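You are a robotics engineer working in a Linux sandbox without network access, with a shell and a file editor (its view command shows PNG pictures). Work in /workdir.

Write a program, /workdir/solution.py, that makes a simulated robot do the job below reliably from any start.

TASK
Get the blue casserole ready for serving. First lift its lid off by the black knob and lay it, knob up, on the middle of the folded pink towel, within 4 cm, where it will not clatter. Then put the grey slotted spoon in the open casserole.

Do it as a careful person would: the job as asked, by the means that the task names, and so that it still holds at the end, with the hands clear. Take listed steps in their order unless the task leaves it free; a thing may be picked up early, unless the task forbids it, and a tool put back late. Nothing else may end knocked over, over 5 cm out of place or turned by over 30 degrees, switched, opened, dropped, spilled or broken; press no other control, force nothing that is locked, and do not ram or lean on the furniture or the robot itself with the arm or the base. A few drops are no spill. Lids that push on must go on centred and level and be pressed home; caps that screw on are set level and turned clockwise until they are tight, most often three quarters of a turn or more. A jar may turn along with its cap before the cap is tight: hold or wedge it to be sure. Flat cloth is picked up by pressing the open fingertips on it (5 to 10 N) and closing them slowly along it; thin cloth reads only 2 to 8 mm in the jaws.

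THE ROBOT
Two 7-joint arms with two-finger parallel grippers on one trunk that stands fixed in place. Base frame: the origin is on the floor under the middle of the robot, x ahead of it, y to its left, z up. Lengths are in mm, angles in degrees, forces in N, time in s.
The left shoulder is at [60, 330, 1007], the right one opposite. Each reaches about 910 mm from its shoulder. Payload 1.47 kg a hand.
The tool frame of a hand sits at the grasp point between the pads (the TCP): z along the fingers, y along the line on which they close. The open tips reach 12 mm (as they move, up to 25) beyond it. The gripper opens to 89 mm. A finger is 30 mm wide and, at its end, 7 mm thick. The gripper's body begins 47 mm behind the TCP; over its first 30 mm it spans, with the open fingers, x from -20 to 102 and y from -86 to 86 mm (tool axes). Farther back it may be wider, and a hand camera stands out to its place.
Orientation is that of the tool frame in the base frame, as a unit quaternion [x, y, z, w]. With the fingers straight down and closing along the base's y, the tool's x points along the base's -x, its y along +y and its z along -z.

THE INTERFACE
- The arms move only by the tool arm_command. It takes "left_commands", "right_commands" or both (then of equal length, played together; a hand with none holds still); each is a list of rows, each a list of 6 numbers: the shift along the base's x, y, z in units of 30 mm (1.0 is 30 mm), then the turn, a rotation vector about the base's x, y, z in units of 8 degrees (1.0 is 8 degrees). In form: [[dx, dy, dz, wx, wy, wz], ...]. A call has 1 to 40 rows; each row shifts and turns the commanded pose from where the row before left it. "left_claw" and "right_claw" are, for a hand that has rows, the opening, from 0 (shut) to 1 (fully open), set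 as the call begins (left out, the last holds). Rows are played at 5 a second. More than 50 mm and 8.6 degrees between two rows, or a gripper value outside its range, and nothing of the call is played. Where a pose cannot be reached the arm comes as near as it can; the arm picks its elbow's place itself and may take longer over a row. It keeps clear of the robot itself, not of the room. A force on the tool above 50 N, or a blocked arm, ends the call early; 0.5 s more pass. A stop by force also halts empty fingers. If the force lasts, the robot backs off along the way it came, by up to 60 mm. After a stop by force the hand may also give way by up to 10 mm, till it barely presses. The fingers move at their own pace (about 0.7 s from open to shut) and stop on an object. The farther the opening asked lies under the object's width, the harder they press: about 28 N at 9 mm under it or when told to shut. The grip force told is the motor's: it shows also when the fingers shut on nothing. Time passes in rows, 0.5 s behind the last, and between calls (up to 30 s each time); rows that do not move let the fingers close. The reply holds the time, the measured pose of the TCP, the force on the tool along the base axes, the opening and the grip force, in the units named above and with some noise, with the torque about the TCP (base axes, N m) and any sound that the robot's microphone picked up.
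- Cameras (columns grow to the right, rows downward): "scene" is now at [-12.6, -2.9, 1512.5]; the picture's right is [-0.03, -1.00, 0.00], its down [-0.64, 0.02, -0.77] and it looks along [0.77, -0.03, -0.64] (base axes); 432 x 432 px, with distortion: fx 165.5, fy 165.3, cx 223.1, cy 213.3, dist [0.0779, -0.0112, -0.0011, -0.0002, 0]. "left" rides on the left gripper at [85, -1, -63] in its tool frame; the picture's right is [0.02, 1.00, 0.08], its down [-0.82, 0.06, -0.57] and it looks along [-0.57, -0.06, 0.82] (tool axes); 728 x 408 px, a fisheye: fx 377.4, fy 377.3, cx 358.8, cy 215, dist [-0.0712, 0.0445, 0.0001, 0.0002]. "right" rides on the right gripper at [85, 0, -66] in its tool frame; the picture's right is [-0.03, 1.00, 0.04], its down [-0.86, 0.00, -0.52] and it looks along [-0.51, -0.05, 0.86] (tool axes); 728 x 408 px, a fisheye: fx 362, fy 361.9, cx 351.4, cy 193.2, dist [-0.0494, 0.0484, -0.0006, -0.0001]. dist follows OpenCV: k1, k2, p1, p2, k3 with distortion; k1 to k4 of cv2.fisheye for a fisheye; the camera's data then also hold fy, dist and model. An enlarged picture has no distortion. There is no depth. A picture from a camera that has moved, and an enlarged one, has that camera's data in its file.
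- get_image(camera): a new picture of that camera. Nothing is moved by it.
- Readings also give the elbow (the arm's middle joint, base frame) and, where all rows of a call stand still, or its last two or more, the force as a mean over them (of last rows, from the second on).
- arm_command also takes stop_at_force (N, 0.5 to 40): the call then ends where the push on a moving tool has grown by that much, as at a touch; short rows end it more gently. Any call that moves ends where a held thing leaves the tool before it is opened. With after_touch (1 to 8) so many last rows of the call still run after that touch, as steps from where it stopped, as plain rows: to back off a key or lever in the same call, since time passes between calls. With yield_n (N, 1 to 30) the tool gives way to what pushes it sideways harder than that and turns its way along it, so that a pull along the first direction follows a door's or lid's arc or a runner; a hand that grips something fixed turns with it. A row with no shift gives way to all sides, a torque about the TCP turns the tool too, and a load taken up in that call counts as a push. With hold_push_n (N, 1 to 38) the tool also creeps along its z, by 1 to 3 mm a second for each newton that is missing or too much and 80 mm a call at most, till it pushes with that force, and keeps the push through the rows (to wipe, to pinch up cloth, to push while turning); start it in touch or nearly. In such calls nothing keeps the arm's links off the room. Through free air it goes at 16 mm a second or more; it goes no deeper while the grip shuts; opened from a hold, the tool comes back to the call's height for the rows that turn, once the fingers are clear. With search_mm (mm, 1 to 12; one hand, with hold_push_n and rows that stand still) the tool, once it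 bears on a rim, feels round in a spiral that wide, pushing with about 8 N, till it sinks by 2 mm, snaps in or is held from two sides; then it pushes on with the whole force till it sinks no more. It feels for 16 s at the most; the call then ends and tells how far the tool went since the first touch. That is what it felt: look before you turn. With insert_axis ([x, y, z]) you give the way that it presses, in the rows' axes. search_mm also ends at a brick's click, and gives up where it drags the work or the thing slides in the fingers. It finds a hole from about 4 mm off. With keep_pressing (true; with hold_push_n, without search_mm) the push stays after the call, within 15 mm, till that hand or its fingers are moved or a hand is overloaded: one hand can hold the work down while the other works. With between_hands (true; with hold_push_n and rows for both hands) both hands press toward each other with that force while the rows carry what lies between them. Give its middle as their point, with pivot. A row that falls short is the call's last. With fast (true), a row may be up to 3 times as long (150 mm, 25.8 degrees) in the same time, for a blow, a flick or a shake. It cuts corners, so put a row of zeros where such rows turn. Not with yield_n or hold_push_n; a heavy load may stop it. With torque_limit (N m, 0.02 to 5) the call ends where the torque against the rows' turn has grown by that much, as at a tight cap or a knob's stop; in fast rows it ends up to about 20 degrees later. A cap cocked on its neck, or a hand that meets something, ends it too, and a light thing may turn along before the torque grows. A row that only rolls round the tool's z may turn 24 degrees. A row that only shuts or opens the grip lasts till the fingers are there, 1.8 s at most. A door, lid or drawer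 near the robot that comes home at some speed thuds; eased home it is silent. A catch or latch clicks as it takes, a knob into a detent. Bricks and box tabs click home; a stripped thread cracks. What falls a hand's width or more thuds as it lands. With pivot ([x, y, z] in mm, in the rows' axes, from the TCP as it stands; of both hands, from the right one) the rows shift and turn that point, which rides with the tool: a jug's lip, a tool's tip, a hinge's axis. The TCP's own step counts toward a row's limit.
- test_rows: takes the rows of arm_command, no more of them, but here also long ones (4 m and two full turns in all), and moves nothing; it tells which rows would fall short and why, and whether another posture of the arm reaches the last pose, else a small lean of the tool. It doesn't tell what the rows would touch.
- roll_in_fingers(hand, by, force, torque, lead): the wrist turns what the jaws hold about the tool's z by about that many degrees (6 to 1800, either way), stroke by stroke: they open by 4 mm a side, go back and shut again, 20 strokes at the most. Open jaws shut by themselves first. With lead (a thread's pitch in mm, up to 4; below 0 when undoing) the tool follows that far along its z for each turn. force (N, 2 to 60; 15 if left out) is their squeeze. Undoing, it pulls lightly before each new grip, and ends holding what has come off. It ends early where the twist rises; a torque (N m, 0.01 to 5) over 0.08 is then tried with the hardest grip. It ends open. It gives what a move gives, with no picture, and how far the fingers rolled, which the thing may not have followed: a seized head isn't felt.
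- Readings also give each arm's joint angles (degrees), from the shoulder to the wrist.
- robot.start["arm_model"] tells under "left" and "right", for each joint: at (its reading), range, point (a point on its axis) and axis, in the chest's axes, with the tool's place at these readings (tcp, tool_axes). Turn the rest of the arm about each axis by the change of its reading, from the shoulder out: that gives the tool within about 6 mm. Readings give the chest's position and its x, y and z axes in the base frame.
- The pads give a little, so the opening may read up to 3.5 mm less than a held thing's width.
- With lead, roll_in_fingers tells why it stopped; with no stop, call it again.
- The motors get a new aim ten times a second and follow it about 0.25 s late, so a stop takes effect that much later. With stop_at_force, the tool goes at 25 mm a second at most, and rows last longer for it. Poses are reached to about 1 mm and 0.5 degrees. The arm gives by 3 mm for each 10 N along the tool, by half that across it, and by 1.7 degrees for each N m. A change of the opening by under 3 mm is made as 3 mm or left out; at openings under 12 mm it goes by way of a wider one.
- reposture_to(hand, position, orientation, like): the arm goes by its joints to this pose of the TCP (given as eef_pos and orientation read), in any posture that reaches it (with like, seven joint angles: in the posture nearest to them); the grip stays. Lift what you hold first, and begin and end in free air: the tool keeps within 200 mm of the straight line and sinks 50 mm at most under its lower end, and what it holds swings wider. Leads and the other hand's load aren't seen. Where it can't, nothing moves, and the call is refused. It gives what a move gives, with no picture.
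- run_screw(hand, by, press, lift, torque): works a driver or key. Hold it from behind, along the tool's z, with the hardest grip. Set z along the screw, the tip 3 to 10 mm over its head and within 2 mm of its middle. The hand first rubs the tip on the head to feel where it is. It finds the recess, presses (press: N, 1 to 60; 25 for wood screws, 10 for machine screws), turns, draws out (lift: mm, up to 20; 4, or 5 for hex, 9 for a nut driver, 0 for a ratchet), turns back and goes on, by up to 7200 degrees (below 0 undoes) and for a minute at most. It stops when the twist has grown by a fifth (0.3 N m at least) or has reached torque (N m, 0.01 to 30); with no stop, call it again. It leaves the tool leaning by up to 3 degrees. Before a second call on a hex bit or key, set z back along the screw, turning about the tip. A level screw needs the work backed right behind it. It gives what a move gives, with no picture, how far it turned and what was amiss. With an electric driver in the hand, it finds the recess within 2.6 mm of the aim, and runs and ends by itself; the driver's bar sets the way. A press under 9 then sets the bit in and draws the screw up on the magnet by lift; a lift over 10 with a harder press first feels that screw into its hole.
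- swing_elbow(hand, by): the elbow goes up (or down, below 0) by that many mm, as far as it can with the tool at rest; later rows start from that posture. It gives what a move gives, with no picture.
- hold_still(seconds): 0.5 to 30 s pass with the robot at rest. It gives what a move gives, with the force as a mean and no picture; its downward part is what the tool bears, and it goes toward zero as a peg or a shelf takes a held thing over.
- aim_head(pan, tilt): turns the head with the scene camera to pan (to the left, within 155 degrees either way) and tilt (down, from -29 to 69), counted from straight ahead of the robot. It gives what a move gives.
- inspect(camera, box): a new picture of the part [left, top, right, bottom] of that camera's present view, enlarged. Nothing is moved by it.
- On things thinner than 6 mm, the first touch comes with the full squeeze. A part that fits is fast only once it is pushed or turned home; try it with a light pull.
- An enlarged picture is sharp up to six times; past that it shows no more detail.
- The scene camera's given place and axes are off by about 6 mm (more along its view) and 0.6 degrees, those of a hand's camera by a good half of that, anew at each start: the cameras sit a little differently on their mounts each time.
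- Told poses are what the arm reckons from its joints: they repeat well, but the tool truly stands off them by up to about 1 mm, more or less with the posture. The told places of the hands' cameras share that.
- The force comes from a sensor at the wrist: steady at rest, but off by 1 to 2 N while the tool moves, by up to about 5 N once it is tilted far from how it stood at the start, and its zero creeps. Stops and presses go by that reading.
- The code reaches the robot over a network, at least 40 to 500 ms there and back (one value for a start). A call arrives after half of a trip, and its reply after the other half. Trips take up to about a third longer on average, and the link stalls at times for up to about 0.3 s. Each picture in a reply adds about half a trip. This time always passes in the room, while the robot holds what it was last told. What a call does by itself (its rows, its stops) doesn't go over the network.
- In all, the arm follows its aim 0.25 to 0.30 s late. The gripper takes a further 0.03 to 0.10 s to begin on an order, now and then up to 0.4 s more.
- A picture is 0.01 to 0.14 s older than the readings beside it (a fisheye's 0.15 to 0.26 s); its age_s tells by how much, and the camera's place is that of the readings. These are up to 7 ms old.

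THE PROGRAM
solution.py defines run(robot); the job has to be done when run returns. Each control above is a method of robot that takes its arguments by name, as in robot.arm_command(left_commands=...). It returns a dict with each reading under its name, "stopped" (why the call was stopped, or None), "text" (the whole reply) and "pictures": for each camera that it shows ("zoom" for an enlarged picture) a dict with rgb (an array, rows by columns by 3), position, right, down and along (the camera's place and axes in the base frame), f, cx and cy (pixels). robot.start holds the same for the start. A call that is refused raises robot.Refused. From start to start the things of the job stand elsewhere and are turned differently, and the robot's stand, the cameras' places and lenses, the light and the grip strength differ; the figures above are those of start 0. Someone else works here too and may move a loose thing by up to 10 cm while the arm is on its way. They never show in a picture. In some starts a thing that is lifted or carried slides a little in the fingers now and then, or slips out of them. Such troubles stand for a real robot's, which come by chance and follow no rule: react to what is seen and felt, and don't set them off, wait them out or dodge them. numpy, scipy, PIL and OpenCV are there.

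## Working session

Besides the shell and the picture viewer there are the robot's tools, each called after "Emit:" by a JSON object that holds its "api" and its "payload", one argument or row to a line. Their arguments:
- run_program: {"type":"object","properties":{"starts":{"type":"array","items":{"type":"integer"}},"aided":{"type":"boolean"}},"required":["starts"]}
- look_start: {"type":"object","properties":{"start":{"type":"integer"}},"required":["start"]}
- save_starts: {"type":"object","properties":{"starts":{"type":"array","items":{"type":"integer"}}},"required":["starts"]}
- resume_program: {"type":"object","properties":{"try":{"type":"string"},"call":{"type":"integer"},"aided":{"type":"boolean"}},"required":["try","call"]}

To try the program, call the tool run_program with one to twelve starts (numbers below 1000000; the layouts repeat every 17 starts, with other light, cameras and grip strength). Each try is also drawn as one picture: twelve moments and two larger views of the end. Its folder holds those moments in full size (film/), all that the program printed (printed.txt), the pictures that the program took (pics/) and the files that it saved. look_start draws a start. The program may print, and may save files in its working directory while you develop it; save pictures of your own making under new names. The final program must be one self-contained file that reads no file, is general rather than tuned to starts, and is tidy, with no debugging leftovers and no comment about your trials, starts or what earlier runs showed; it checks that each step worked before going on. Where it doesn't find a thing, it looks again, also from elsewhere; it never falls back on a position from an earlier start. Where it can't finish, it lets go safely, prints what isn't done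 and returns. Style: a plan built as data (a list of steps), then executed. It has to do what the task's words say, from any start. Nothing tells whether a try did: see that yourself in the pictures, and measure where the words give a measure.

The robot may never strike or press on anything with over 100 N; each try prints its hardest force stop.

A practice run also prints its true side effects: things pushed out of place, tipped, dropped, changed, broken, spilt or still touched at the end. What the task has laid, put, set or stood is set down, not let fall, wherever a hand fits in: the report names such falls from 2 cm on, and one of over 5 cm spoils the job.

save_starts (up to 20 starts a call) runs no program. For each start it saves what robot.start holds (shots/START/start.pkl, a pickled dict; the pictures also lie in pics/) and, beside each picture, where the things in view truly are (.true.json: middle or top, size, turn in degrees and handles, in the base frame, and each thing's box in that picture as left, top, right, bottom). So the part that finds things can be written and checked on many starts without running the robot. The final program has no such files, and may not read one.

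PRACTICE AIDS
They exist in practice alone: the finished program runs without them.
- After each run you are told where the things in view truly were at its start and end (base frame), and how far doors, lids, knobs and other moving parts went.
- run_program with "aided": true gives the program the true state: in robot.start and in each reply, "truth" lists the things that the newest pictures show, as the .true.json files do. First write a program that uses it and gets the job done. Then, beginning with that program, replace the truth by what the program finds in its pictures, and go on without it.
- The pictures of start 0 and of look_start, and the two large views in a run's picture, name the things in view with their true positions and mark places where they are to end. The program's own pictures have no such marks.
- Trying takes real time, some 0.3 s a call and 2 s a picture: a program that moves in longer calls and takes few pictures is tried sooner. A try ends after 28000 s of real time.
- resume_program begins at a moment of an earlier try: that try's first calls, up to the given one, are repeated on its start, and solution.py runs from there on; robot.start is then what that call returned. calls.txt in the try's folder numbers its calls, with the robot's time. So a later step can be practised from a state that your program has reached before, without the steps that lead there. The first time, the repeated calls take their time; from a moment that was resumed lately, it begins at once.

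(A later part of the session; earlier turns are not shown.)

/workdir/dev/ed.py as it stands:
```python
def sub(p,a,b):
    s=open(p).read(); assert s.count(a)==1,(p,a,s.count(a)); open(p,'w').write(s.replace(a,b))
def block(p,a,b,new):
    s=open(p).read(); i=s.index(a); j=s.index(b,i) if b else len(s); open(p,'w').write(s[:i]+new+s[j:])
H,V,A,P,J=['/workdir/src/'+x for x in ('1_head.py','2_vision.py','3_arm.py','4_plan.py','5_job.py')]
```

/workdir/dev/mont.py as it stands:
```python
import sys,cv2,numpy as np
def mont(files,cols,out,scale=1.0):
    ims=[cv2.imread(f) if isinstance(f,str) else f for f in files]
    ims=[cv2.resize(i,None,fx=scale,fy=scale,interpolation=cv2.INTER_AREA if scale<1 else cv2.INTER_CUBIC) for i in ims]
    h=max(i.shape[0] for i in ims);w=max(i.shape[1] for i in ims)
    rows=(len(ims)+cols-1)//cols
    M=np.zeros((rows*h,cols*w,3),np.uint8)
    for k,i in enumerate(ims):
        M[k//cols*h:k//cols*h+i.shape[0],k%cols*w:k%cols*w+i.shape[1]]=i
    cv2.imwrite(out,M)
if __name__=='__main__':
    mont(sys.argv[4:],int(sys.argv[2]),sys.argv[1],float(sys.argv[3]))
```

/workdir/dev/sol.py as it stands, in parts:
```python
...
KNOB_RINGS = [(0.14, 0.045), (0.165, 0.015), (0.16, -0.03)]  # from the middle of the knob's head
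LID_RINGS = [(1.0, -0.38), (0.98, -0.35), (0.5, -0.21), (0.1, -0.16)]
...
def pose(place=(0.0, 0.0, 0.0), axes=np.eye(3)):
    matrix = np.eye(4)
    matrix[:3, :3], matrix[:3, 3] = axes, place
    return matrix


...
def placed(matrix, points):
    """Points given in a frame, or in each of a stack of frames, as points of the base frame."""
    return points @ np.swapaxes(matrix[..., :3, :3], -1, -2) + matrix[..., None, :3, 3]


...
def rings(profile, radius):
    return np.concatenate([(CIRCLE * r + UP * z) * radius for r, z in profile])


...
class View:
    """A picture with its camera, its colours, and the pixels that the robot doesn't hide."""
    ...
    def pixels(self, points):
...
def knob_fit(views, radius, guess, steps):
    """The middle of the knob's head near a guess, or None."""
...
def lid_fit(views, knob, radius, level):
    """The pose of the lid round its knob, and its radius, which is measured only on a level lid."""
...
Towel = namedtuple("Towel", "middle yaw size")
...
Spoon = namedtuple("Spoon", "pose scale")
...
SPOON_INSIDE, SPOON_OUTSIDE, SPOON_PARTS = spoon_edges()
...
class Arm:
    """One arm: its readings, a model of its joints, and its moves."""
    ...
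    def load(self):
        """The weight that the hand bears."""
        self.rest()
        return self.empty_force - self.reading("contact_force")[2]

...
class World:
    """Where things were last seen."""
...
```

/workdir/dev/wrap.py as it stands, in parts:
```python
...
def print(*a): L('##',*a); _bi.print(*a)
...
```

```bash
cd /workdir; cat > dev/lg.sh <<'E'
#!/bin/bash
# lg.sh run from to
sed -e 's/\["[a-z]* joints allow[^"]*"\]//' -e 's/ el ([^)]*)//' -e 's/ (\(left\|right\) hand): the force on the tool changed.*/ TOUCH/' -e 's/ cpu [0-9.]*//' /workdir/runs/$1/log.txt | grep -v -e get_image -e ' inspect ' | awk '!/^      (EST|TRUE)/{print;next} {k=$1; if(last[k]!=$0)print; last[k]=$0}' | cut -c1-220 | sed -n "${2:-1},${3:-\$}p"
E
chmod +x dev/lg.sh; dev/lg.sh 007_start6 112 215; echo; dev/lg.sh 007_start0 | grep -n '' | sed -n '14,22p;75,175p'
```

```text
>> locate_spoon
    55 t85.3 l n6  (698.4,180.8,1136.9) q (5,11,10,89,-6,47,7) F (0.7,0.1,0.2) T (0.00,0.10,-0.01) w 88.7  
    57 t87.5 l n7  (713.2,259.2,1138.7) q (-2,12,8,88,1,48,-4) F (0.5,-0.3,0.2) T (0.05,0.08,0.02) w 88.7  
      . find_spoon None 
      . find_spoon None 
      . best_spoon None 
    59 t90.5 l n7  (644.7,331.0,1138.0) q (-4,-3,4,106,-4,44,7) F (0.7,-0.2,0.3) T (0.03,0.10,0.02) w 88.7  
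    61 t92.8 l n7  (640.0,410.9,1138.2) q (-8,-3,-1,106,3,44,-6) F (0.7,-0.3,0.0) T (0.04,0.07,0.03) w 88.7  
      . find_spoon None 
      . find_spoon None 
      . best_spoon None 
    63 t95.3 l n5  (637.5,421.8,1138.6) q (-8,-3,-0,105,-4,45,6) F (0.7,-0.3,0.1) T (0.05,0.09,0.03) w 88.7  
    65 t97.5 l n7  (619.8,496.6,1138.9) q (-12,-3,-5,106,3,44,-6) F (0.9,-5.2,1.5) T (0.04,0.08,0.12) w 87.6  
      . find_spoon spoon (614.8,127.4,882.1) (13.3,0.0,0.0) s1.00 score 0.70
      . best_spoon spoon (614.8,127.4,882.1) (13.3,0.0,0.0) s1.00 score 0.70
  < locate_spoon 
      EST  pot (784,-33,873) R122.8 y0 knob (727,-293,976) sl2 towel (728,-291,929) y168 (221,162) spoon (615,127,882) (13,0,0) s1.00 off (17,-12,0)
>> recheck_pot_and_towel
      . find_open_pot (780.1,-33.2,873.1) 
      . find_towel towel (731,-288,929) y-10 (221,162) 
  < recheck_pot_and_towel False
  < spoon_in_pot False
>> grip_spoon
      . plan_carry carry hold (-32,0,19) (0,-53,180) rest False end (665,35,1005) yaw -30 
    69 t104.0 l n23  (583.2,123.5,945.4) q (-23,7,53,128,-88,37,113) F (1.0,-0.1,0.4) T (0.01,0.12,0.04) w 46.1  
## Setback while trying to put the spoon in the casserole: the spoon isn't under the hand
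>> let_go
    71 t106.1 l n5  (583.3,123.5,945.6) q (-23,7,53,128,-88,37,113) F (1.0,-0.2,0.3) T (0.02,0.12,0.05) w 70.7  
    72 t109.1 l n12  (583.4,123.3,1093.2) q (-20,-12,46,123,-49,33,76) F (1.0,-0.2,0.1) T (0.02,0.09,0.04) w 70.7  
  < let_go 
>> spoon_in_pot
>> locate_spoon
    73 t111.4 l n8  (646.9,117.4,1137.6) q (-12,5,34,97,-8,46,8) F (0.6,-0.2,0.4) T (0.03,0.09,0.00) w 88.7  
    75 t113.6 l n7  (668.7,194.5,1138.1) q (-17,5,30,97,-1,46,-3) F (0.4,-0.3,0.3) T (0.05,0.06,0.01) w 88.7  
      . find_spoon spoon (618.8,122.1,875.6) (12.9,-0.4,0.0) s1.00 score 0.88
      . best_spoon spoon (618.8,122.1,875.6) (12.9,-0.4,0.0) s1.00 score 0.88
  < locate_spoon 
      EST  pot (784,-33,873) R122.8 y0 knob (727,-293,976) sl2 towel (728,-291,929) y168 (221,162) spoon (619,122,876) (13,-0,0) s1.00 off (17,-12,0)
>> recheck_pot_and_towel
      . find_open_pot (780.1,-33.2,873.1) 
      . find_towel towel (730,-291,929) y170 (221,162) 
  < recheck_pot_and_towel False
  < spoon_in_pot False
>> grip_spoon
      . plan_carry carry hold (-7,0,20) (0,-45,180) rest False end (665,35,1005) yaw -30 
    79 t118.0 l n13  (611.3,120.4,940.5) q (-6,11,33,121,-75,33,99) F (1.1,-0.2,0.3) T (0.02,0.14,0.05) w 46.1  
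    81 t119.6 l n4  (607.8,123.7,933.7) q (-6,11,33,122,-77,32,100) F (0.9,-0.2,0.4) T (0.02,0.13,0.04) w 46.1  
    82 t121.8 l n8 8 (606.7,122.7,902.1) q (-7,16,35,122,-84,34,107) F (1.1,-0.2,0.1) T (0.03,0.13,0.06) w 46.1  
    83 t124.7 l n14 4 (606.9,121.8,891.5) q (-6,17,34,122,-87,35,109) F (0.6,0.2,1.1) T (0.00,0.13,0.04) w 46.1 stopped in row 11 TOUCH
    84 t125.7 l n2  (606.7,121.8,893.5) q (-6,17,35,122,-86,35,109) F (0.9,-0.2,0.2) T (0.02,0.12,0.05) w 46.1  
    85 t127.7 l n5  (606.8,122.5,893.4) q (-7,17,34,122,-86,35,109) F (1.0,0.1,0.2) T (0.01,0.11,0.04) w 24.5  
  < grip_spoon 
      EST  pot (784,-33,864) R122.8 y0 knob (727,-293,976) sl2 towel (728,-291,929) y168 (221,162) spoon (614,125,876) (13,-0,0) s1.00 off (17,-12,0)
      TRUE pot (762,-32) 864.0 R 122.5 y 0.0 knob (726,-292,974) sl 0 towel (723,-294,891) y -12.0 spoon (612,123,873) 13.0 1 [864.0, 888.0]
>> carry_spoon
      . plan_route carry hold (-7,0,20) (0,-45,180) rest False end (665,35,996) yaw -30 
    86 t132.0 l n18  (630.4,55.7,1037.4) q (-23,8,49,120,-6,10,-1) F (0.7,-0.1,-0.3) T (0.08,0.18,-0.03) w 24.5  
>> recheck_pot_and_towel
      . find_open_pot (788.9,-37.0,864.3) 
      . find_towel towel (740,-293,920) y171 (221,162) 
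  < recheck_pot_and_towel False
      EST  pot (784,-33,864) R122.8 y0 knob (727,-293,976) sl2 towel (728,-291,929) y168 (221,162) spoon (636,52,1017) (-30,-0,-0) s1.00 off (17,-12,0)
      TRUE pot (762,-32) 864.0 R 122.5 y 0.0 knob (726,-292,974) sl 0 towel (723,-294,891) y -12.0 spoon (634,53,1018) -31.0 0 [1008.0, 1033.0]
    89 t135.3 l n11  (668.4,32.4,1038.5) q (1,34,38,69,-22,69,7) F (0.6,-0.1,0.0) T (0.00,0.05,0.01) w 23.6  
  < carry_spoon 
      EST  pot (784,-33,864) R122.8 y0 knob (727,-293,976) sl2 towel (728,-291,929) y168 (221,162) spoon (665,35,1017) (-30,30,0) s1.00 off (17,-12,0)
      TRUE pot (762,-32) 864.0 R 122.5 y 0.0 knob (726,-292,974) sl 0 towel (723,-294,891) y -12.0 spoon (663,36,1019) -30.0 12 [964.0, 1047.0]
>> set_spoon_down
    91 t141.4 l n27 3 (668.9,32.7,1003.6) q (-1,36,40,74,-24,64,8) F (0.0,0.2,0.8) T (-0.04,0.00,0.00) w 23.6 stopped in row 27 TOUCH
    93 t143.4 l n5  (668.9,32.7,1003.6) q (-1,36,40,74,-24,64,8) F (0.5,-0.2,0.3) T (0.03,0.07,0.00) w 45.6  
    94 t145.7 l n8  (668.5,32.7,1084.3) q (4,37,39,57,-23,78,6) F (0.6,-0.2,0.1) T (0.03,0.08,-0.01) w 45.6  
  < set_spoon_down 
      EST  pot (784,-33,864) R122.8 y0 knob (727,-293,976) sl2 towel (728,-291,929) y168 (221,162) spoon (665,35,983) (-30,31,-0) s1.00 off (17,-12,0)
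      TRUE pot (762,-32) 864.0 R 122.5 y 0.0 knob (726,-292,974) sl 0 towel (723,-294,891) y -12.0 spoon (663,36,984) -30.0 8 [968.0, 1004.0]
>> spoon_in_pot
>> locate_spoon
    95 t147.5 l n6  (673.6,-19.5,1129.6) q (2,26,39,74,-25,53,16) F (0.8,0.0,0.2) T (0.01,0.12,-0.03) w 88.7  
    97 t149.7 l n7  (710.6,52.3,1128.6) q (-6,27,39,74,-20,52,7) F (0.8,-0.3,0.4) T (0.04,0.11,0.00) w 88.7  
      . find_spoon None 
      . find_spoon spoon (668.7,37.4,987.8) (-30.6,1.5,0.0) s1.00 score 0.79
      . best_spoon spoon (668.7,37.4,987.8) (-30.6,1.5,0.0) s1.00 score 0.79
  < locate_spoon 
      EST  pot (784,-33,864) R122.8 y0 knob (727,-293,976) sl2 towel (728,-291,929) y168 (221,162) spoon (669,37,988) (-31,2,0) s1.00 off (17,-12,0)
>> recheck_pot_and_towel
      . find_open_pot (788.9,-38.2,864.3) 
      . find_towel towel (740,-293,920) y171 (221,162) 
  < recheck_pot_and_towel False
  < spoon_in_pot False
>> grip_spoon
      . plan_carry carry hold (-7,0,20) (0,-45,180) rest False end (665,35,996) yaw -30 
    101 t153.3 l n7  (662.7,40.2,1053.4) q (-18,16,46,108,-18,18,6) F (0.8,-0.1,0.3) T (0.03,0.12,-0.02) w 46.4  
    103 t154.5 l n2  (661.2,40.5,1047.0) q (-17,16,44,109,-19,17,8) F (0.6,0.0,0.6) T (0.03,0.12,-0.03) w 46.4  
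    104 t156.7 l n8 8 (661.2,40.1,1014.3) q (-14,18,41,112,-22,12,10) F (0.8,0.0,0.5) T (0.03,0.13,-0.03) w 46.4  
    105 t158.4 l n5 4 (661.3,40.5,1008.6) q (-13,18,40,112,-23,12,11) F (0.7,0.0,0.3) T (0.02,0.11,-0.03) w 46.4  
    106 t160.4 l n5  (661.5,40.7,1008.6) q (-13,18,39,112,-24,11,11) F (0.8,-0.2,0.8) T (0.08,0.20,-0.03) w 23.6  
  < grip_spoon 
      EST  pot (784,-33,864) R122.8 y0 knob (727,-293,976) sl2 towel (728,-291,929) y168 (221,162) spoon (667,37,988) (-31,1,0) s1.00 off (17,-12,0)
      TRUE pot (762,-32) 864.0 R 122.5 y 0.0 knob (726,-292,974) sl 0 towel (723,-294,891) y -12.0 spoon (665,39,984) -31.0 8 [969.0, 1003.0]
>> carry_spoon
      . plan_route carry hold (-7,0,20) (0,-45,180) rest False end (665,35,996) yaw -30 
    107 t162.6 l n8  (629.3,55.6,1036.5) q (-25,9,51,120,-9,10,1) F (0.9,-0.1,-0.4) T (0.08,0.20,-0.03) w 23.6  
>> recheck_pot_and_towel
      . find_open_pot (790.1,-37.0,864.3) 
      . find_towel towel (740,-293,920) y171 (221,162) 

14:>> lid_on_towel
15:>> locate_lid
16:    6 t11.3 r n6  (615.5,-55.0,1127.5) q (38,4,-12,100,5,44,-7) F (1.6,0.2,-0.3) T (-0.01,0.17,0.05) w 88.8  
17:    8 t14.2 r n7  (575.4,14.2,1127.5) q (42,4,-8,100,-3,44,6) F (1.8,0.4,-0.3) T (-0.04,0.19,0.04) w 88.8  
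18:      . knob_fit (634.6,-2.5,1009.2) 
19:      . find_knob (634.6,-2.5,1009.2) 
20:  < locate_lid 
21:      EST  pot (635,-2,857) R117.9 y16 knob (635,-2,1009) sl0 towel (658,-312,918) y-2 (226,162) off (0,0,0)
22:    10 t19.1 r n17  (621.3,-313.4,1121.4) q (25,-8,-22,113,-5,42,4) F (1.3,0.7,-0.1) T (-0.09,0.15,-0.05) w 88.8  
75:  < locate_lid 
76:      EST  pot (634,-2,857) R117.9 y16 knob (669,-321,960) sl1 towel (669,-320,913) y0 (224,167) off (-9,1,0)
77:>> recheck_pot_and_towel
78:      . find_open_pot (639.1,2.6,856.8) 
79:      . find_towel towel (670,-320,913) y-3 (224,167) 
80:  < recheck_pot_and_towel False
81:  < lid_on_towel True
82:>> spoon_in_pot
83:>> locate_spoon
84:      . find_spoon spoon (713.1,285.2,865.8) (-164.4,0.0,0.0) s0.96 score 0.74
85:      . find_spoon None 
86:      . find_spoon spoon (710.6,300.2,865.8) (-163.3,0.0,0.0) s0.96 score 0.63
87:    42 t75.6 r n5  (598.4,-292.4,1156.5) q (22,-13,-16,112,-6,47,5) F (1.3,0.7,-0.1) T (-0.08,0.15,-0.05) w 88.8  
88:    43 t78.5 l n10  (595.5,228.4,1122.3) q (1,-11,10,116,-1,42,5) F (-1.6,0.7,-0.9) T (-0.12,-0.29,-0.05) w 88.8  
89:    45 t81.3 l n7  (604.3,307.4,1121.6) q (-1,-11,2,117,5,41,-8) F (-1.2,0.7,-1.3) T (-0.13,-0.27,-0.06) w 88.8  
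90:      . find_spoon spoon (714.1,287.0,868.3) (-164.6,0.4,0.0) s0.97 score 0.83
91:      . best_spoon spoon (714.1,287.0,868.3) (-164.6,0.4,0.0) s0.97 score 0.83
92:  < locate_spoon 
93:      EST  pot (634,-2,857) R117.9 y16 knob (669,-321,960) sl1 towel (669,-320,913) y0 (224,167) spoon (714,287,868) (-165,0,0) s0.97 off (-9,1,0)
94:>> recheck_pot_and_towel
95:      . find_open_pot (639.1,2.6,856.8) 
96:      . find_towel towel (670,-318,913) y-2 (224,167) 
97:  < recheck_pot_and_towel False
98:  < spoon_in_pot False
99:>> grip_spoon
100:      . plan_carry carry hold (-1,-4,22) (-179,-7,170) rest False end (680,124,985) yaw -110 
101:    49 t87.0 l n13  (713.9,290.6,935.1) q (-1,30,3,85,7,55,14) F (-0.4,0.4,0.1) T (-0.06,-0.05,0.00) w 46.5  
102:    51 t89.2 l n4  (708.5,290.8,927.8) q (-1,29,3,87,8,54,14) F (-0.4,0.1,-0.1) T (-0.02,-0.05,0.00) w 46.5  
103:    52 t91.7 l n8 8 (708.8,292.1,896.3) q (-1,31,3,89,8,50,13) F (-0.4,0.3,0.2) T (-0.05,-0.06,0.00) w 46.5  
104:    53 t94.0 l n14 4 (708.8,290.9,888.6) q (-1,32,3,90,8,49,13) F (-0.9,0.0,0.8) T (0.00,-0.05,0.02) w 46.5 stopped in row 8 TOUCH
105:    54 t95.3 l n2  (709.0,291.0,890.8) q (-1,32,3,90,8,49,13) F (-0.5,0.1,0.0) T (-0.02,-0.08,0.01) w 46.5  
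106:    55 t97.6 l n5  (709.2,291.0,892.3) q (-1,31,3,90,8,49,13) F (0.4,0.1,2.2) T (-0.06,-0.12,0.02) w 21.2  
107:  < grip_spoon 
108:      EST  pot (634,-2,859) R117.9 y16 knob (669,-321,960) sl1 towel (669,-320,913) y0 (224,167) spoon (709,288,868) (-165,0,-0) s0.97 off (-9,1,0)
109:      TRUE pot (631,-4) 859.0 R 116.5 y -163.0 knob (665,-320,965) sl 0 towel (667,-314,885) y 179.0 spoon (711,286,867) -166.0 6 [856.0, 885.0]
110:>> carry_spoon
111:      . plan_route carry hold (-1,-4,22) (-179,-7,170) rest False end (680,124,987) yaw -110 
112:    56 t99.2 l n20  (708.2,291.3,933.6) q (-1,29,3,86,7,55,14) F (-0.4,0.3,0.1) T (-0.04,-0.07,0.00) w 0.0 stopped in row 4 (left hand): the held thing left the tool; the commanded pose is now the measured one 
113:      EST  pot (634,-2,859) R117.9 y16 knob (669,-321,960) sl1 towel (669,-320,913) y0 (224,167) spoon (709,288,912) (-165,0,-0) s0.97 off (-9,1,0)
114:      TRUE pot (631,-4) 859.0 R 116.5 y -163.0 knob (665,-320,965) sl 0 towel (667,-314,885) y 179.0 spoon (710,289,867) -161.0 0 [859.0, 881.0]
115:## Setback while trying to put the spoon in the casserole: the spoon has left the fingers
116:>> let_go
117:    57 t101.3 l n5  (708.4,291.3,933.8) q (-1,29,3,86,7,55,13) F (-0.5,0.1,-0.1) T (-0.02,-0.08,0.01) w 24.8  
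118:    58 t104.6 l n12  (708.0,291.3,1078.4) q (-1,28,2,64,6,78,16) F (-0.6,0.4,-0.1) T (-0.07,-0.10,0.00) w 24.8  
119:  < let_go 
120:>> spoon_in_pot
121:>> locate_spoon
122:    59 t107.2 l n9  (590.9,230.9,1123.6) q (4,-12,7,117,-2,42,6) F (-1.4,0.5,-1.2) T (-0.10,-0.29,-0.04) w 88.8  
123:    61 t110.1 l n7  (599.7,311.1,1124.2) q (2,-12,-1,117,4,42,-8) F (-1.4,0.5,-1.4) T (-0.09,-0.30,-0.04) w 88.8  
124:      . find_spoon spoon (713.1,289.1,871.9) (-161.6,0.8,0.0) s0.97 score 0.82
125:      . best_spoon spoon (712.6,289.0,872.5) (-161.7,1.4,-0.1) s0.97 score 0.82
126:  < locate_spoon 
127:      EST  pot (634,-2,859) R117.9 y16 knob (669,-321,960) sl1 towel (669,-320,913) y0 (224,167) spoon (713,289,873) (-162,1,-0) s0.97 off (-9,1,0)
128:>> recheck_pot_and_towel
129:      . find_open_pot (635.3,2.6,858.9) 
130:      . find_towel towel (667,-317,915) y-2 (224,167) 
131:  < recheck_pot_and_towel False
132:  < spoon_in_pot False
133:>> grip_spoon
134:      . plan_carry carry hold (-1,-4,22) (-179,-7,170) rest False end (680,124,987) yaw -110 
135:    65 t115.8 l n13  (712.2,292.5,939.0) q (2,28,-1,86,8,54,16) F (-0.6,0.2,-0.4) T (-0.03,-0.12,0.01) w 46.0  
136:    67 t117.7 l n2  (710.9,294.8,932.3) q (2,29,-1,88,8,53,16) F (-0.6,0.1,-0.2) T (-0.02,-0.10,0.01) w 46.0  
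137:    68 t120.2 l n8 8 (712.2,294.7,901.3) q (2,31,-1,90,8,49,15) F (-0.5,0.2,-0.1) T (-0.04,-0.09,0.01) w 46.0  
138:    69 t123.6 l n15 4 (710.8,294.5,888.9) q (2,31,-0,91,9,46,15) F (-0.3,-0.1,0.4) T (0.01,-0.08,0.01) w 46.0 stopped in row 13 TOUCH
139:    70 t124.8 l n2  (711.1,294.7,890.9) q (2,31,-0,91,9,47,15) F (-0.5,0.0,-0.5) T (-0.03,-0.09,0.01) w 46.0  
140:    71 t127.2 l n5  (711.3,294.7,892.6) q (2,31,-0,91,9,47,15) F (-0.2,0.4,2.2) T (-0.09,-0.12,0.05) w 21.2  
141:  < grip_spoon 
142:      EST  pot (634,-2,859) R117.9 y16 knob (669,-321,960) sl1 towel (669,-320,913) y0 (224,167) spoon (712,291,873) (-162,1,-0) s0.97 off (-9,1,0)
143:      TRUE pot (631,-4) 859.0 R 116.5 y -163.0 knob (665,-320,965) sl 0 towel (667,-314,885) y 179.0 spoon (710,289,867) -164.0 6 [856.0, 884.0]
144:>> carry_spoon
145:      . plan_route carry hold (-1,-4,22) (-179,-7,170) rest False end (680,124,987) yaw -110 
146:    72 t128.9 l n20  (711.0,294.7,934.8) q (2,28,-1,88,8,53,16) F (-0.6,0.3,-0.5) T (-0.07,-0.11,-0.01) w 0.0 stopped in row 4 (left hand): the held thing left the tool; the commanded pose is now the measured one 
147:      EST  pot (634,-2,859) R117.9 y16 knob (669,-321,960) sl1 towel (669,-320,913) y0 (224,167) spoon (712,291,913) (-162,2,-0) s0.97 off (-9,1,0)
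148:      TRUE pot (631,-4) 859.0 R 116.5 y -163.0 knob (665,-320,965) sl 0 towel (667,-314,885) y 179.0 spoon (707,294,867) -160.0 16 [850.0, 889.0]
149:## Setback while trying to put the spoon in the casserole: the spoon has left the fingers
150:>> let_go
151:    73 t131.0 l n5  (710.9,294.8,935.0) q (2,28,-1,88,8,53,16) F (-0.7,0.3,-0.6) T (-0.07,-0.12,0.00) w 24.8  
152:    74 t134.1 l n11  (711.0,294.9,1079.0) q (2,27,-1,65,7,76,18) F (-0.6,0.2,-0.5) T (-0.04,-0.11,0.00) w 24.8  
153:  < let_go 
154:>> spoon_in_pot
155:>> locate_spoon
156:    75 t136.8 l n9  (595.4,230.6,1123.5) q (8,-11,3,116,-3,42,6) F (-1.3,0.8,-1.5) T (-0.13,-0.30,-0.06) w 88.5  
157:    77 t139.6 l n7  (603.9,311.1,1124.1) q (6,-11,-4,116,3,42,-6) F (-1.4,0.7,-1.6) T (-0.12,-0.33,-0.05) w 88.5  
158:      . find_spoon spoon (709.9,293.1,871.4) (-160.9,1.5,0.0) s0.97 score 0.81
159:      . best_spoon spoon (709.9,293.1,871.4) (-160.9,1.5,0.0) s0.97 score 0.81
160:  < locate_spoon 
161:      EST  pot (634,-2,859) R117.9 y16 knob (669,-321,960) sl1 towel (669,-320,913) y0 (224,167) spoon (710,293,871) (-161,2,0) s0.97 off (-9,1,0)
162:>> recheck_pot_and_towel
163:      . find_open_pot (635.3,2.6,858.9) 
164:      . find_towel towel (669,-318,915) y-2 (224,167) 
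165:  < recheck_pot_and_towel False
166:  < spoon_in_pot False
167:>> grip_spoon
168:      . plan_carry carry hold (-1,-4,22) (-179,-7,170) rest False end (680,124,987) yaw -110 
169:    81 t145.5 l n13  (709.0,295.4,937.9) q (4,28,-4,88,10,53,16) F (-0.8,0.3,-0.4) T (-0.06,-0.14,0.00) w 46.0  
170:    83 t147.8 l n4  (706.3,299.4,931.2) q (4,28,-4,89,10,52,15) F (-0.6,0.2,-0.6) T (-0.06,-0.12,0.00) w 46.0  
171:    84 t150.5 l n8 8 (706.6,298.1,899.6) q (4,30,-3,92,10,48,14) F (-0.5,0.4,-0.4) T (-0.06,-0.09,0.00) w 46.0  
172:    85 t153.5 l n14 4 (706.2,299.7,889.0) q (3,30,-3,93,11,46,14) F (-1.0,0.0,0.3) T (-0.05,-0.11,0.00) w 46.0 stopped in row 11 TOUCH
173:    86 t154.8 l n2  (706.4,299.8,891.4) q (3,30,-3,93,11,46,14) F (-0.6,0.1,-0.4) T (-0.04,-0.11,0.00) w 46.0  
174:    87 t157.1 l n5  (706.4,299.7,891.4) q (3,30,-3,93,11,46,14) F (-0.7,-0.1,-0.4) T (-0.03,-0.11,0.04) w 23.2  
175:  < grip_spoon 
```

```bash
cd /workdir/dev; cat > rv.py <<'E'
import sys,os,pickle,types,glob
sys.path.insert(0,'/workdir/dev')
import sol, geo, numpy as np, cv2
from sol import *
from mont import mont
np.set_printoptions(precision=1,suppress=True,linewidth=200)
class R:
    def __init__(s,run):
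        s.dir=glob.glob(f'/workdir/runs/{run}')[0]
        s.start,vs=pickle.load(open(s.dir+'/views.pkl','rb')); s.v={v[0]:v for v in vs}
    def world(s,n):
        w=World(); d=dict(s.v[n][4])
        if d['towel']: d['towel']=Towel(*d['towel'])
        if d['spoon']: d['spoon']=Spoon(*d['spoon'])
        vars(w).update(d); return w
    def arms(s,n): return [Arm(types.SimpleNamespace(start=s.start),h,s.v[n][2]) for h in('left','right')]
    def truth(s,n): return s.v[n][5]
    def file(s,n): return [f for f in glob.glob(s.dir+'/pics/%03d_*.png'%n)][0]
    def view(s,n): return View(geo.load(s.file(n)),s.v[n][1],s.arms(n),s.v[n][3])
def img(v): return v.data['rgb'][:,:,::-1].copy()
def masks(v):
    im=img(v)
    for m,c in((v.blue,(255,255,0)),(v.pink,(0,255,0)),(v.clear,(0,0,255))):
        cv2.drawContours(im,cv2.findContours(m.astype(np.uint8),cv2.RETR_LIST,cv2.CHAIN_APPROX_NONE)[0],-1,c,1)
    return im
def dots(im,v,P,c=(0,255,255)):
    for u in v.pixels(np.reshape(P,(-1,3))):
        if np.all(np.abs(u)<3000): cv2.circle(im,tuple(np.rint(u).astype(int).tolist()),1,c,-1)
    return im
def spoon_dots(im,v,sp,c=(0,255,255)):
    return dots(im,v,placed(sp.pose@np.diag([sp.scale]*3+[1]),(SPOON_INSIDE+SPOON_OUTSIDE)/2),c)
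E
cat > t6.py <<'E'
from rv import *
ims=[]
for run,ns in(('007_start6',(7,9,14,37,39)),('007_start0',(7,9,14))):
  r=R(run)
  for n in ns:
    v=r.view(n); T=r.truth(n); k=np.array(T['casserole lid']['handles'][0]); Rr=T['casserole lid']['size'][0]/2
    f=knob_fit([v],Rr,k,[1,1,0]); a=[x for x in r.arms(n) if x.side==r.v[n][1]][0]
    cam=np.linalg.inv(a.tool)@pose(v.place,v.axes.T)
    print(run,n,f-k,v.pixels(f)-v.pixels(k),v.data['age_s'],cam[:3,3],Rotation.from_matrix(cam[:3,:3]).as_rotvec(degrees=True).round(2).tolist(), lid_fit([v],f,Rr,True)[1],Rr)
    im=masks(v); dots(im,v,rings(KNOB_RINGS,Rr)+f); dots(im,v,rings(LID_RINGS[:1],Rr)+f); ims.append(im[:,160:560])
mont(ims,4,'m1.png',1.1)
E
python3 t6.py; grep -n 'w 3[0-9]\.' ../runs/007_start0/log.txt | head -2 | cut -c1-200; head -30 ../runs/007_start6/calls.txt | cut -c1-150
```

```text
51:    20 t37.2 r n5  (633.2,-2.7,1020.5) q (39,22,-11,87,5,52,-3) el (187,-241,1261) F (0.4,0.0,0.1) T (0.07,0.24,0.19) w 38.5  ["right joints allow a turn about the tool's z of: [190.0, -180.0]"]
56:    21 t39.5 r n7  (633.4,-2.9,1050.1) q (38,21,-11,83,5,56,-3) el (187,-242,1262) F (0.9,0.2,-10.1) T (-0.02,0.10,0.01) w 38.5  ["right joints allow a turn about the tool's z of: [190.0, -180.0]"]
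1 0.3 s get_image
2 0.4 s get_image
3 0.7 s get_image
4 4.6 s reposture_to
5 8.1 s reposture_to
6 10.7 s arm_command
7 10.8 s get_image
8 12.9 s arm_command
9 13.1 s get_image
10 16.8 s arm_command
11 16.9 s get_image
12 17.2 s inspect
13 21.0 s arm_command
14 21.1 s get_image
15 22.3 s arm_command
16 23.5 s arm_command
17 26.0 s arm_command
18 29.4 s arm_command
19 30.9 s arm_command
20 32.9 s arm_command
21 35.8 s arm_command
22 37.0 s arm_command
23 38.1 s arm_command
24 38.2 s inspect
25 42.6 s arm_command
26 42.8 s inspect
27 46.1 s arm_command
28 49.3 s arm_command
29 50.6 s arm_command
30 51.6 s arm_commandTraceback (most recent call last):
  File "/workdir/dev/t6.py", line 6, in <module>
    v=r.view(n); T=r.truth(n); k=np.array(T['casserole lid']['handles'][0]); Rr=T['casserole lid']['size'][0]/2
  File "/workdir/dev/rv.py", line 19, in view
    def view(s,n): return View(geo.load(s.file(n)),s.v[n][1],s.arms(n),s.v[n][3])
                                        ~~~~~~^^^
  File "/workdir/dev/rv.py", line 18, in file
    def file(s,n): return [f for f in glob.glob(s.dir+'/pics/%03d_*.png'%n)][0]
                          ~~~~~~~~~~~~~~~~~~~~~~~~~~~~~~~~~~~~~~~~~~~~~~~~~~^^^
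IndexError: list index out of range
```

View /workdir/dev/m1.png

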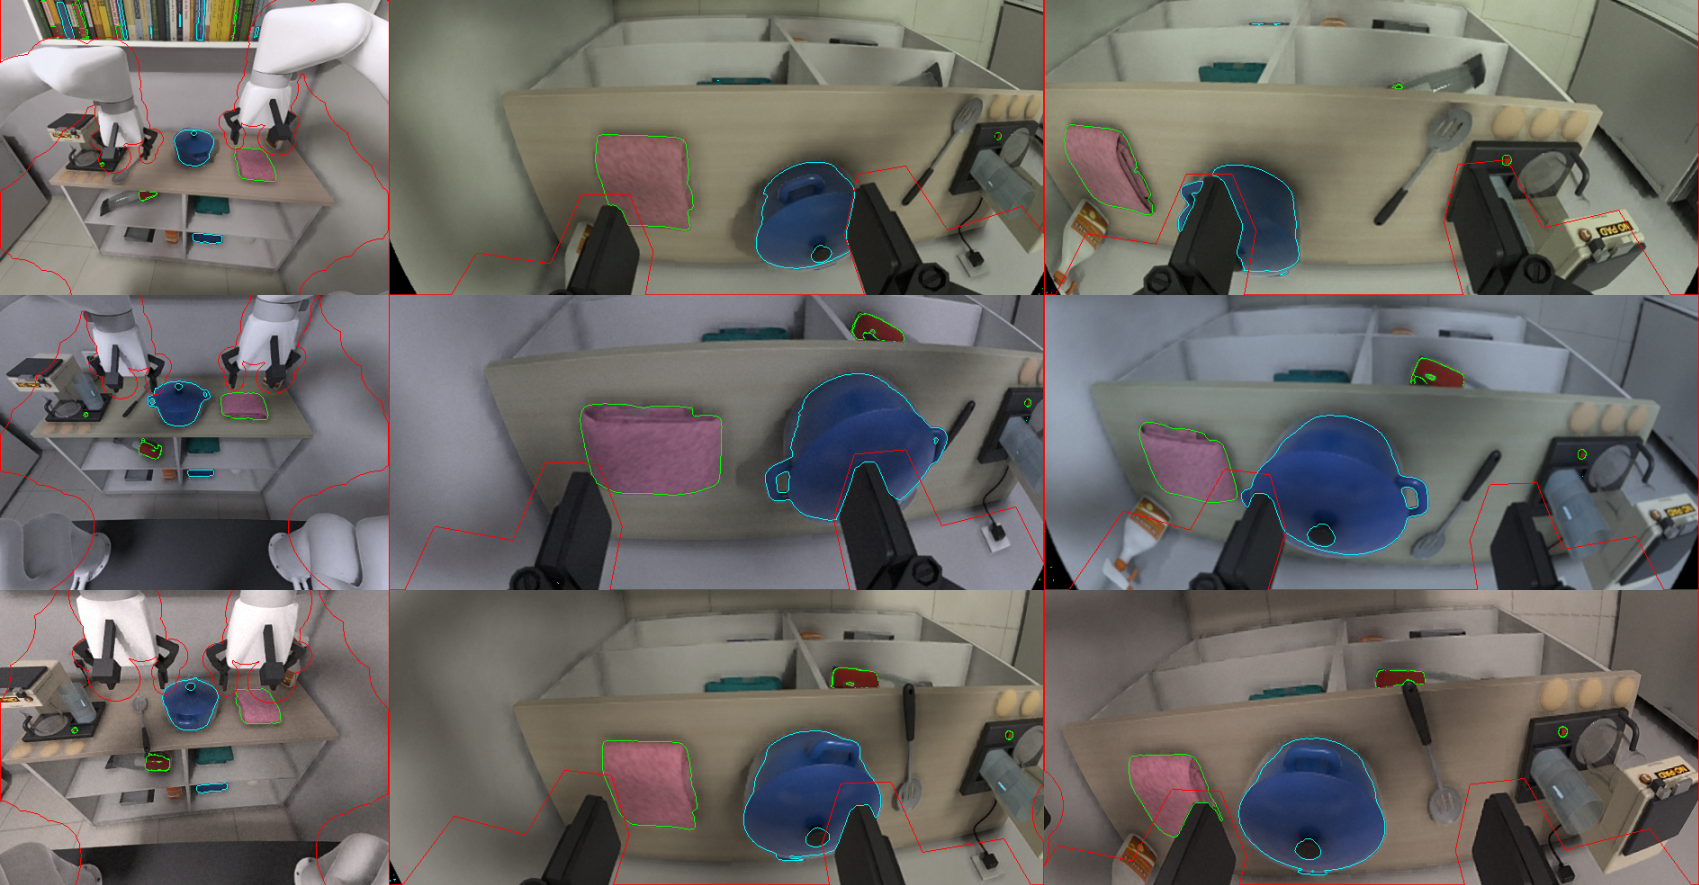

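```bash
cd /workdir/dev; ls ../runs/007_start6/pics | grep png | head -30 | tr '\n' ' '; python3 -c "
from rv import *
r=R('007_start6'); print([(n,v[1]) for n,v in r.v.items()][:30], len(r.v), len(glob.glob(r.dir+'/pics/*.png')))"
```

```text
000_left.png 000_right.png 000_scene.png 001_scene.png 002_left.png 003_right.png 008_right.png 010_right.png 013_right.png 014_zoom.png 016_right.png 029_zoom.png 032_zoom.png 046_right.png 048_right.png 049_zoom.png 050_left.png 051_right.png 052_zoom.png 057_left.png 059_left.png 060_zoom.png 061_zoom.png 064_left.png 069_left.png 071_left.png 074_left.png 076_left.png 078_left.png 081_left.png [(1, 'scene'), (2, 'left'), (3, 'right'), (7, 'right'), (9, 'right'), (11, 'right'), (12, 'scene'), (14, 'right'), (24, 'scene'), (26, 'scene'), (37, 'right'), (39, 'right'), (40, 'scene'), (41, 'left'), (42, 'right'), (43, 'scene'), (46, 'left'), (48, 'left'), (49, 'scene'), (50, 'scene'), (52, 'left'), (56, 'left'), (58, 'left'), (60, 'left'), (62, 'left'), (64, 'left'), (66, 'left'), (67, 'scene'), (68, 'scene'), (70, 'left')] 80 83
```

```bash
cd /workdir/dev; python3 - <<'E'
from ed import *
sub('rv.py',"return [f for f in glob.glob(s.dir+'/pics/%03d_*.png'%n)][0]","return sorted(glob.glob(s.dir+'/pics/*.png'))[3:][list(s.v).index(n)]")
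E
rm -f m1.png; python3 t6.py
```

```text
007_start6 7 [0.8 1.4 0. ] [-1.4 -2.1] 0.172 [ 86.8  -3.2 -68.6] [-21.33, -26.37, 84.21] 128.5 122.5
007_start6 9 [ 2.  -1.8  0. ] [ 3.9 -1.6] 0.184 [ 86.6  -3.2 -67.7] [-21.54, -26.42, 84.11] 128.125 122.5
007_start6 14 [-0.6 -0.8  0. ] [0.8 1.8] 0.194 [ 86.8  -3.4 -67.9] [-21.45, -26.49, 84.1] 130.0 122.5
007_start6 37 [1.4 0.  0. ] [ 0.2 -1.8] 0.19 [ 87.2  -3.1 -67.6] [-21.56, -26.53, 84.08] 126.625 122.5
007_start6 39 [ 1.5 -1.9  0. ] [ 2.7 -1.6] 0.179 [ 86.6  -2.7 -67.6] [-21.46, -26.51, 84.23] 127.0 122.5
007_start0 7 [4.  2.4 0. ] [-0.1 -7.6] 0.224 [ 84.5  -0.3 -66. ] [-21.97, -26.61, 88.48] 118.0 116.5
007_start0 9 [3.8 1.  0. ] [ 1.5 -6.1] 0.234 [ 84.2  -0.  -66.4] [-21.96, -26.6, 88.59] 118.375 116.5
007_start0 14 [3.2 1.5 0. ] [ 0.7 -7.5] 0.239 [ 84.6  -0.  -66.8] [-22.04, -26.68, 88.62] 118.375 116.5
```

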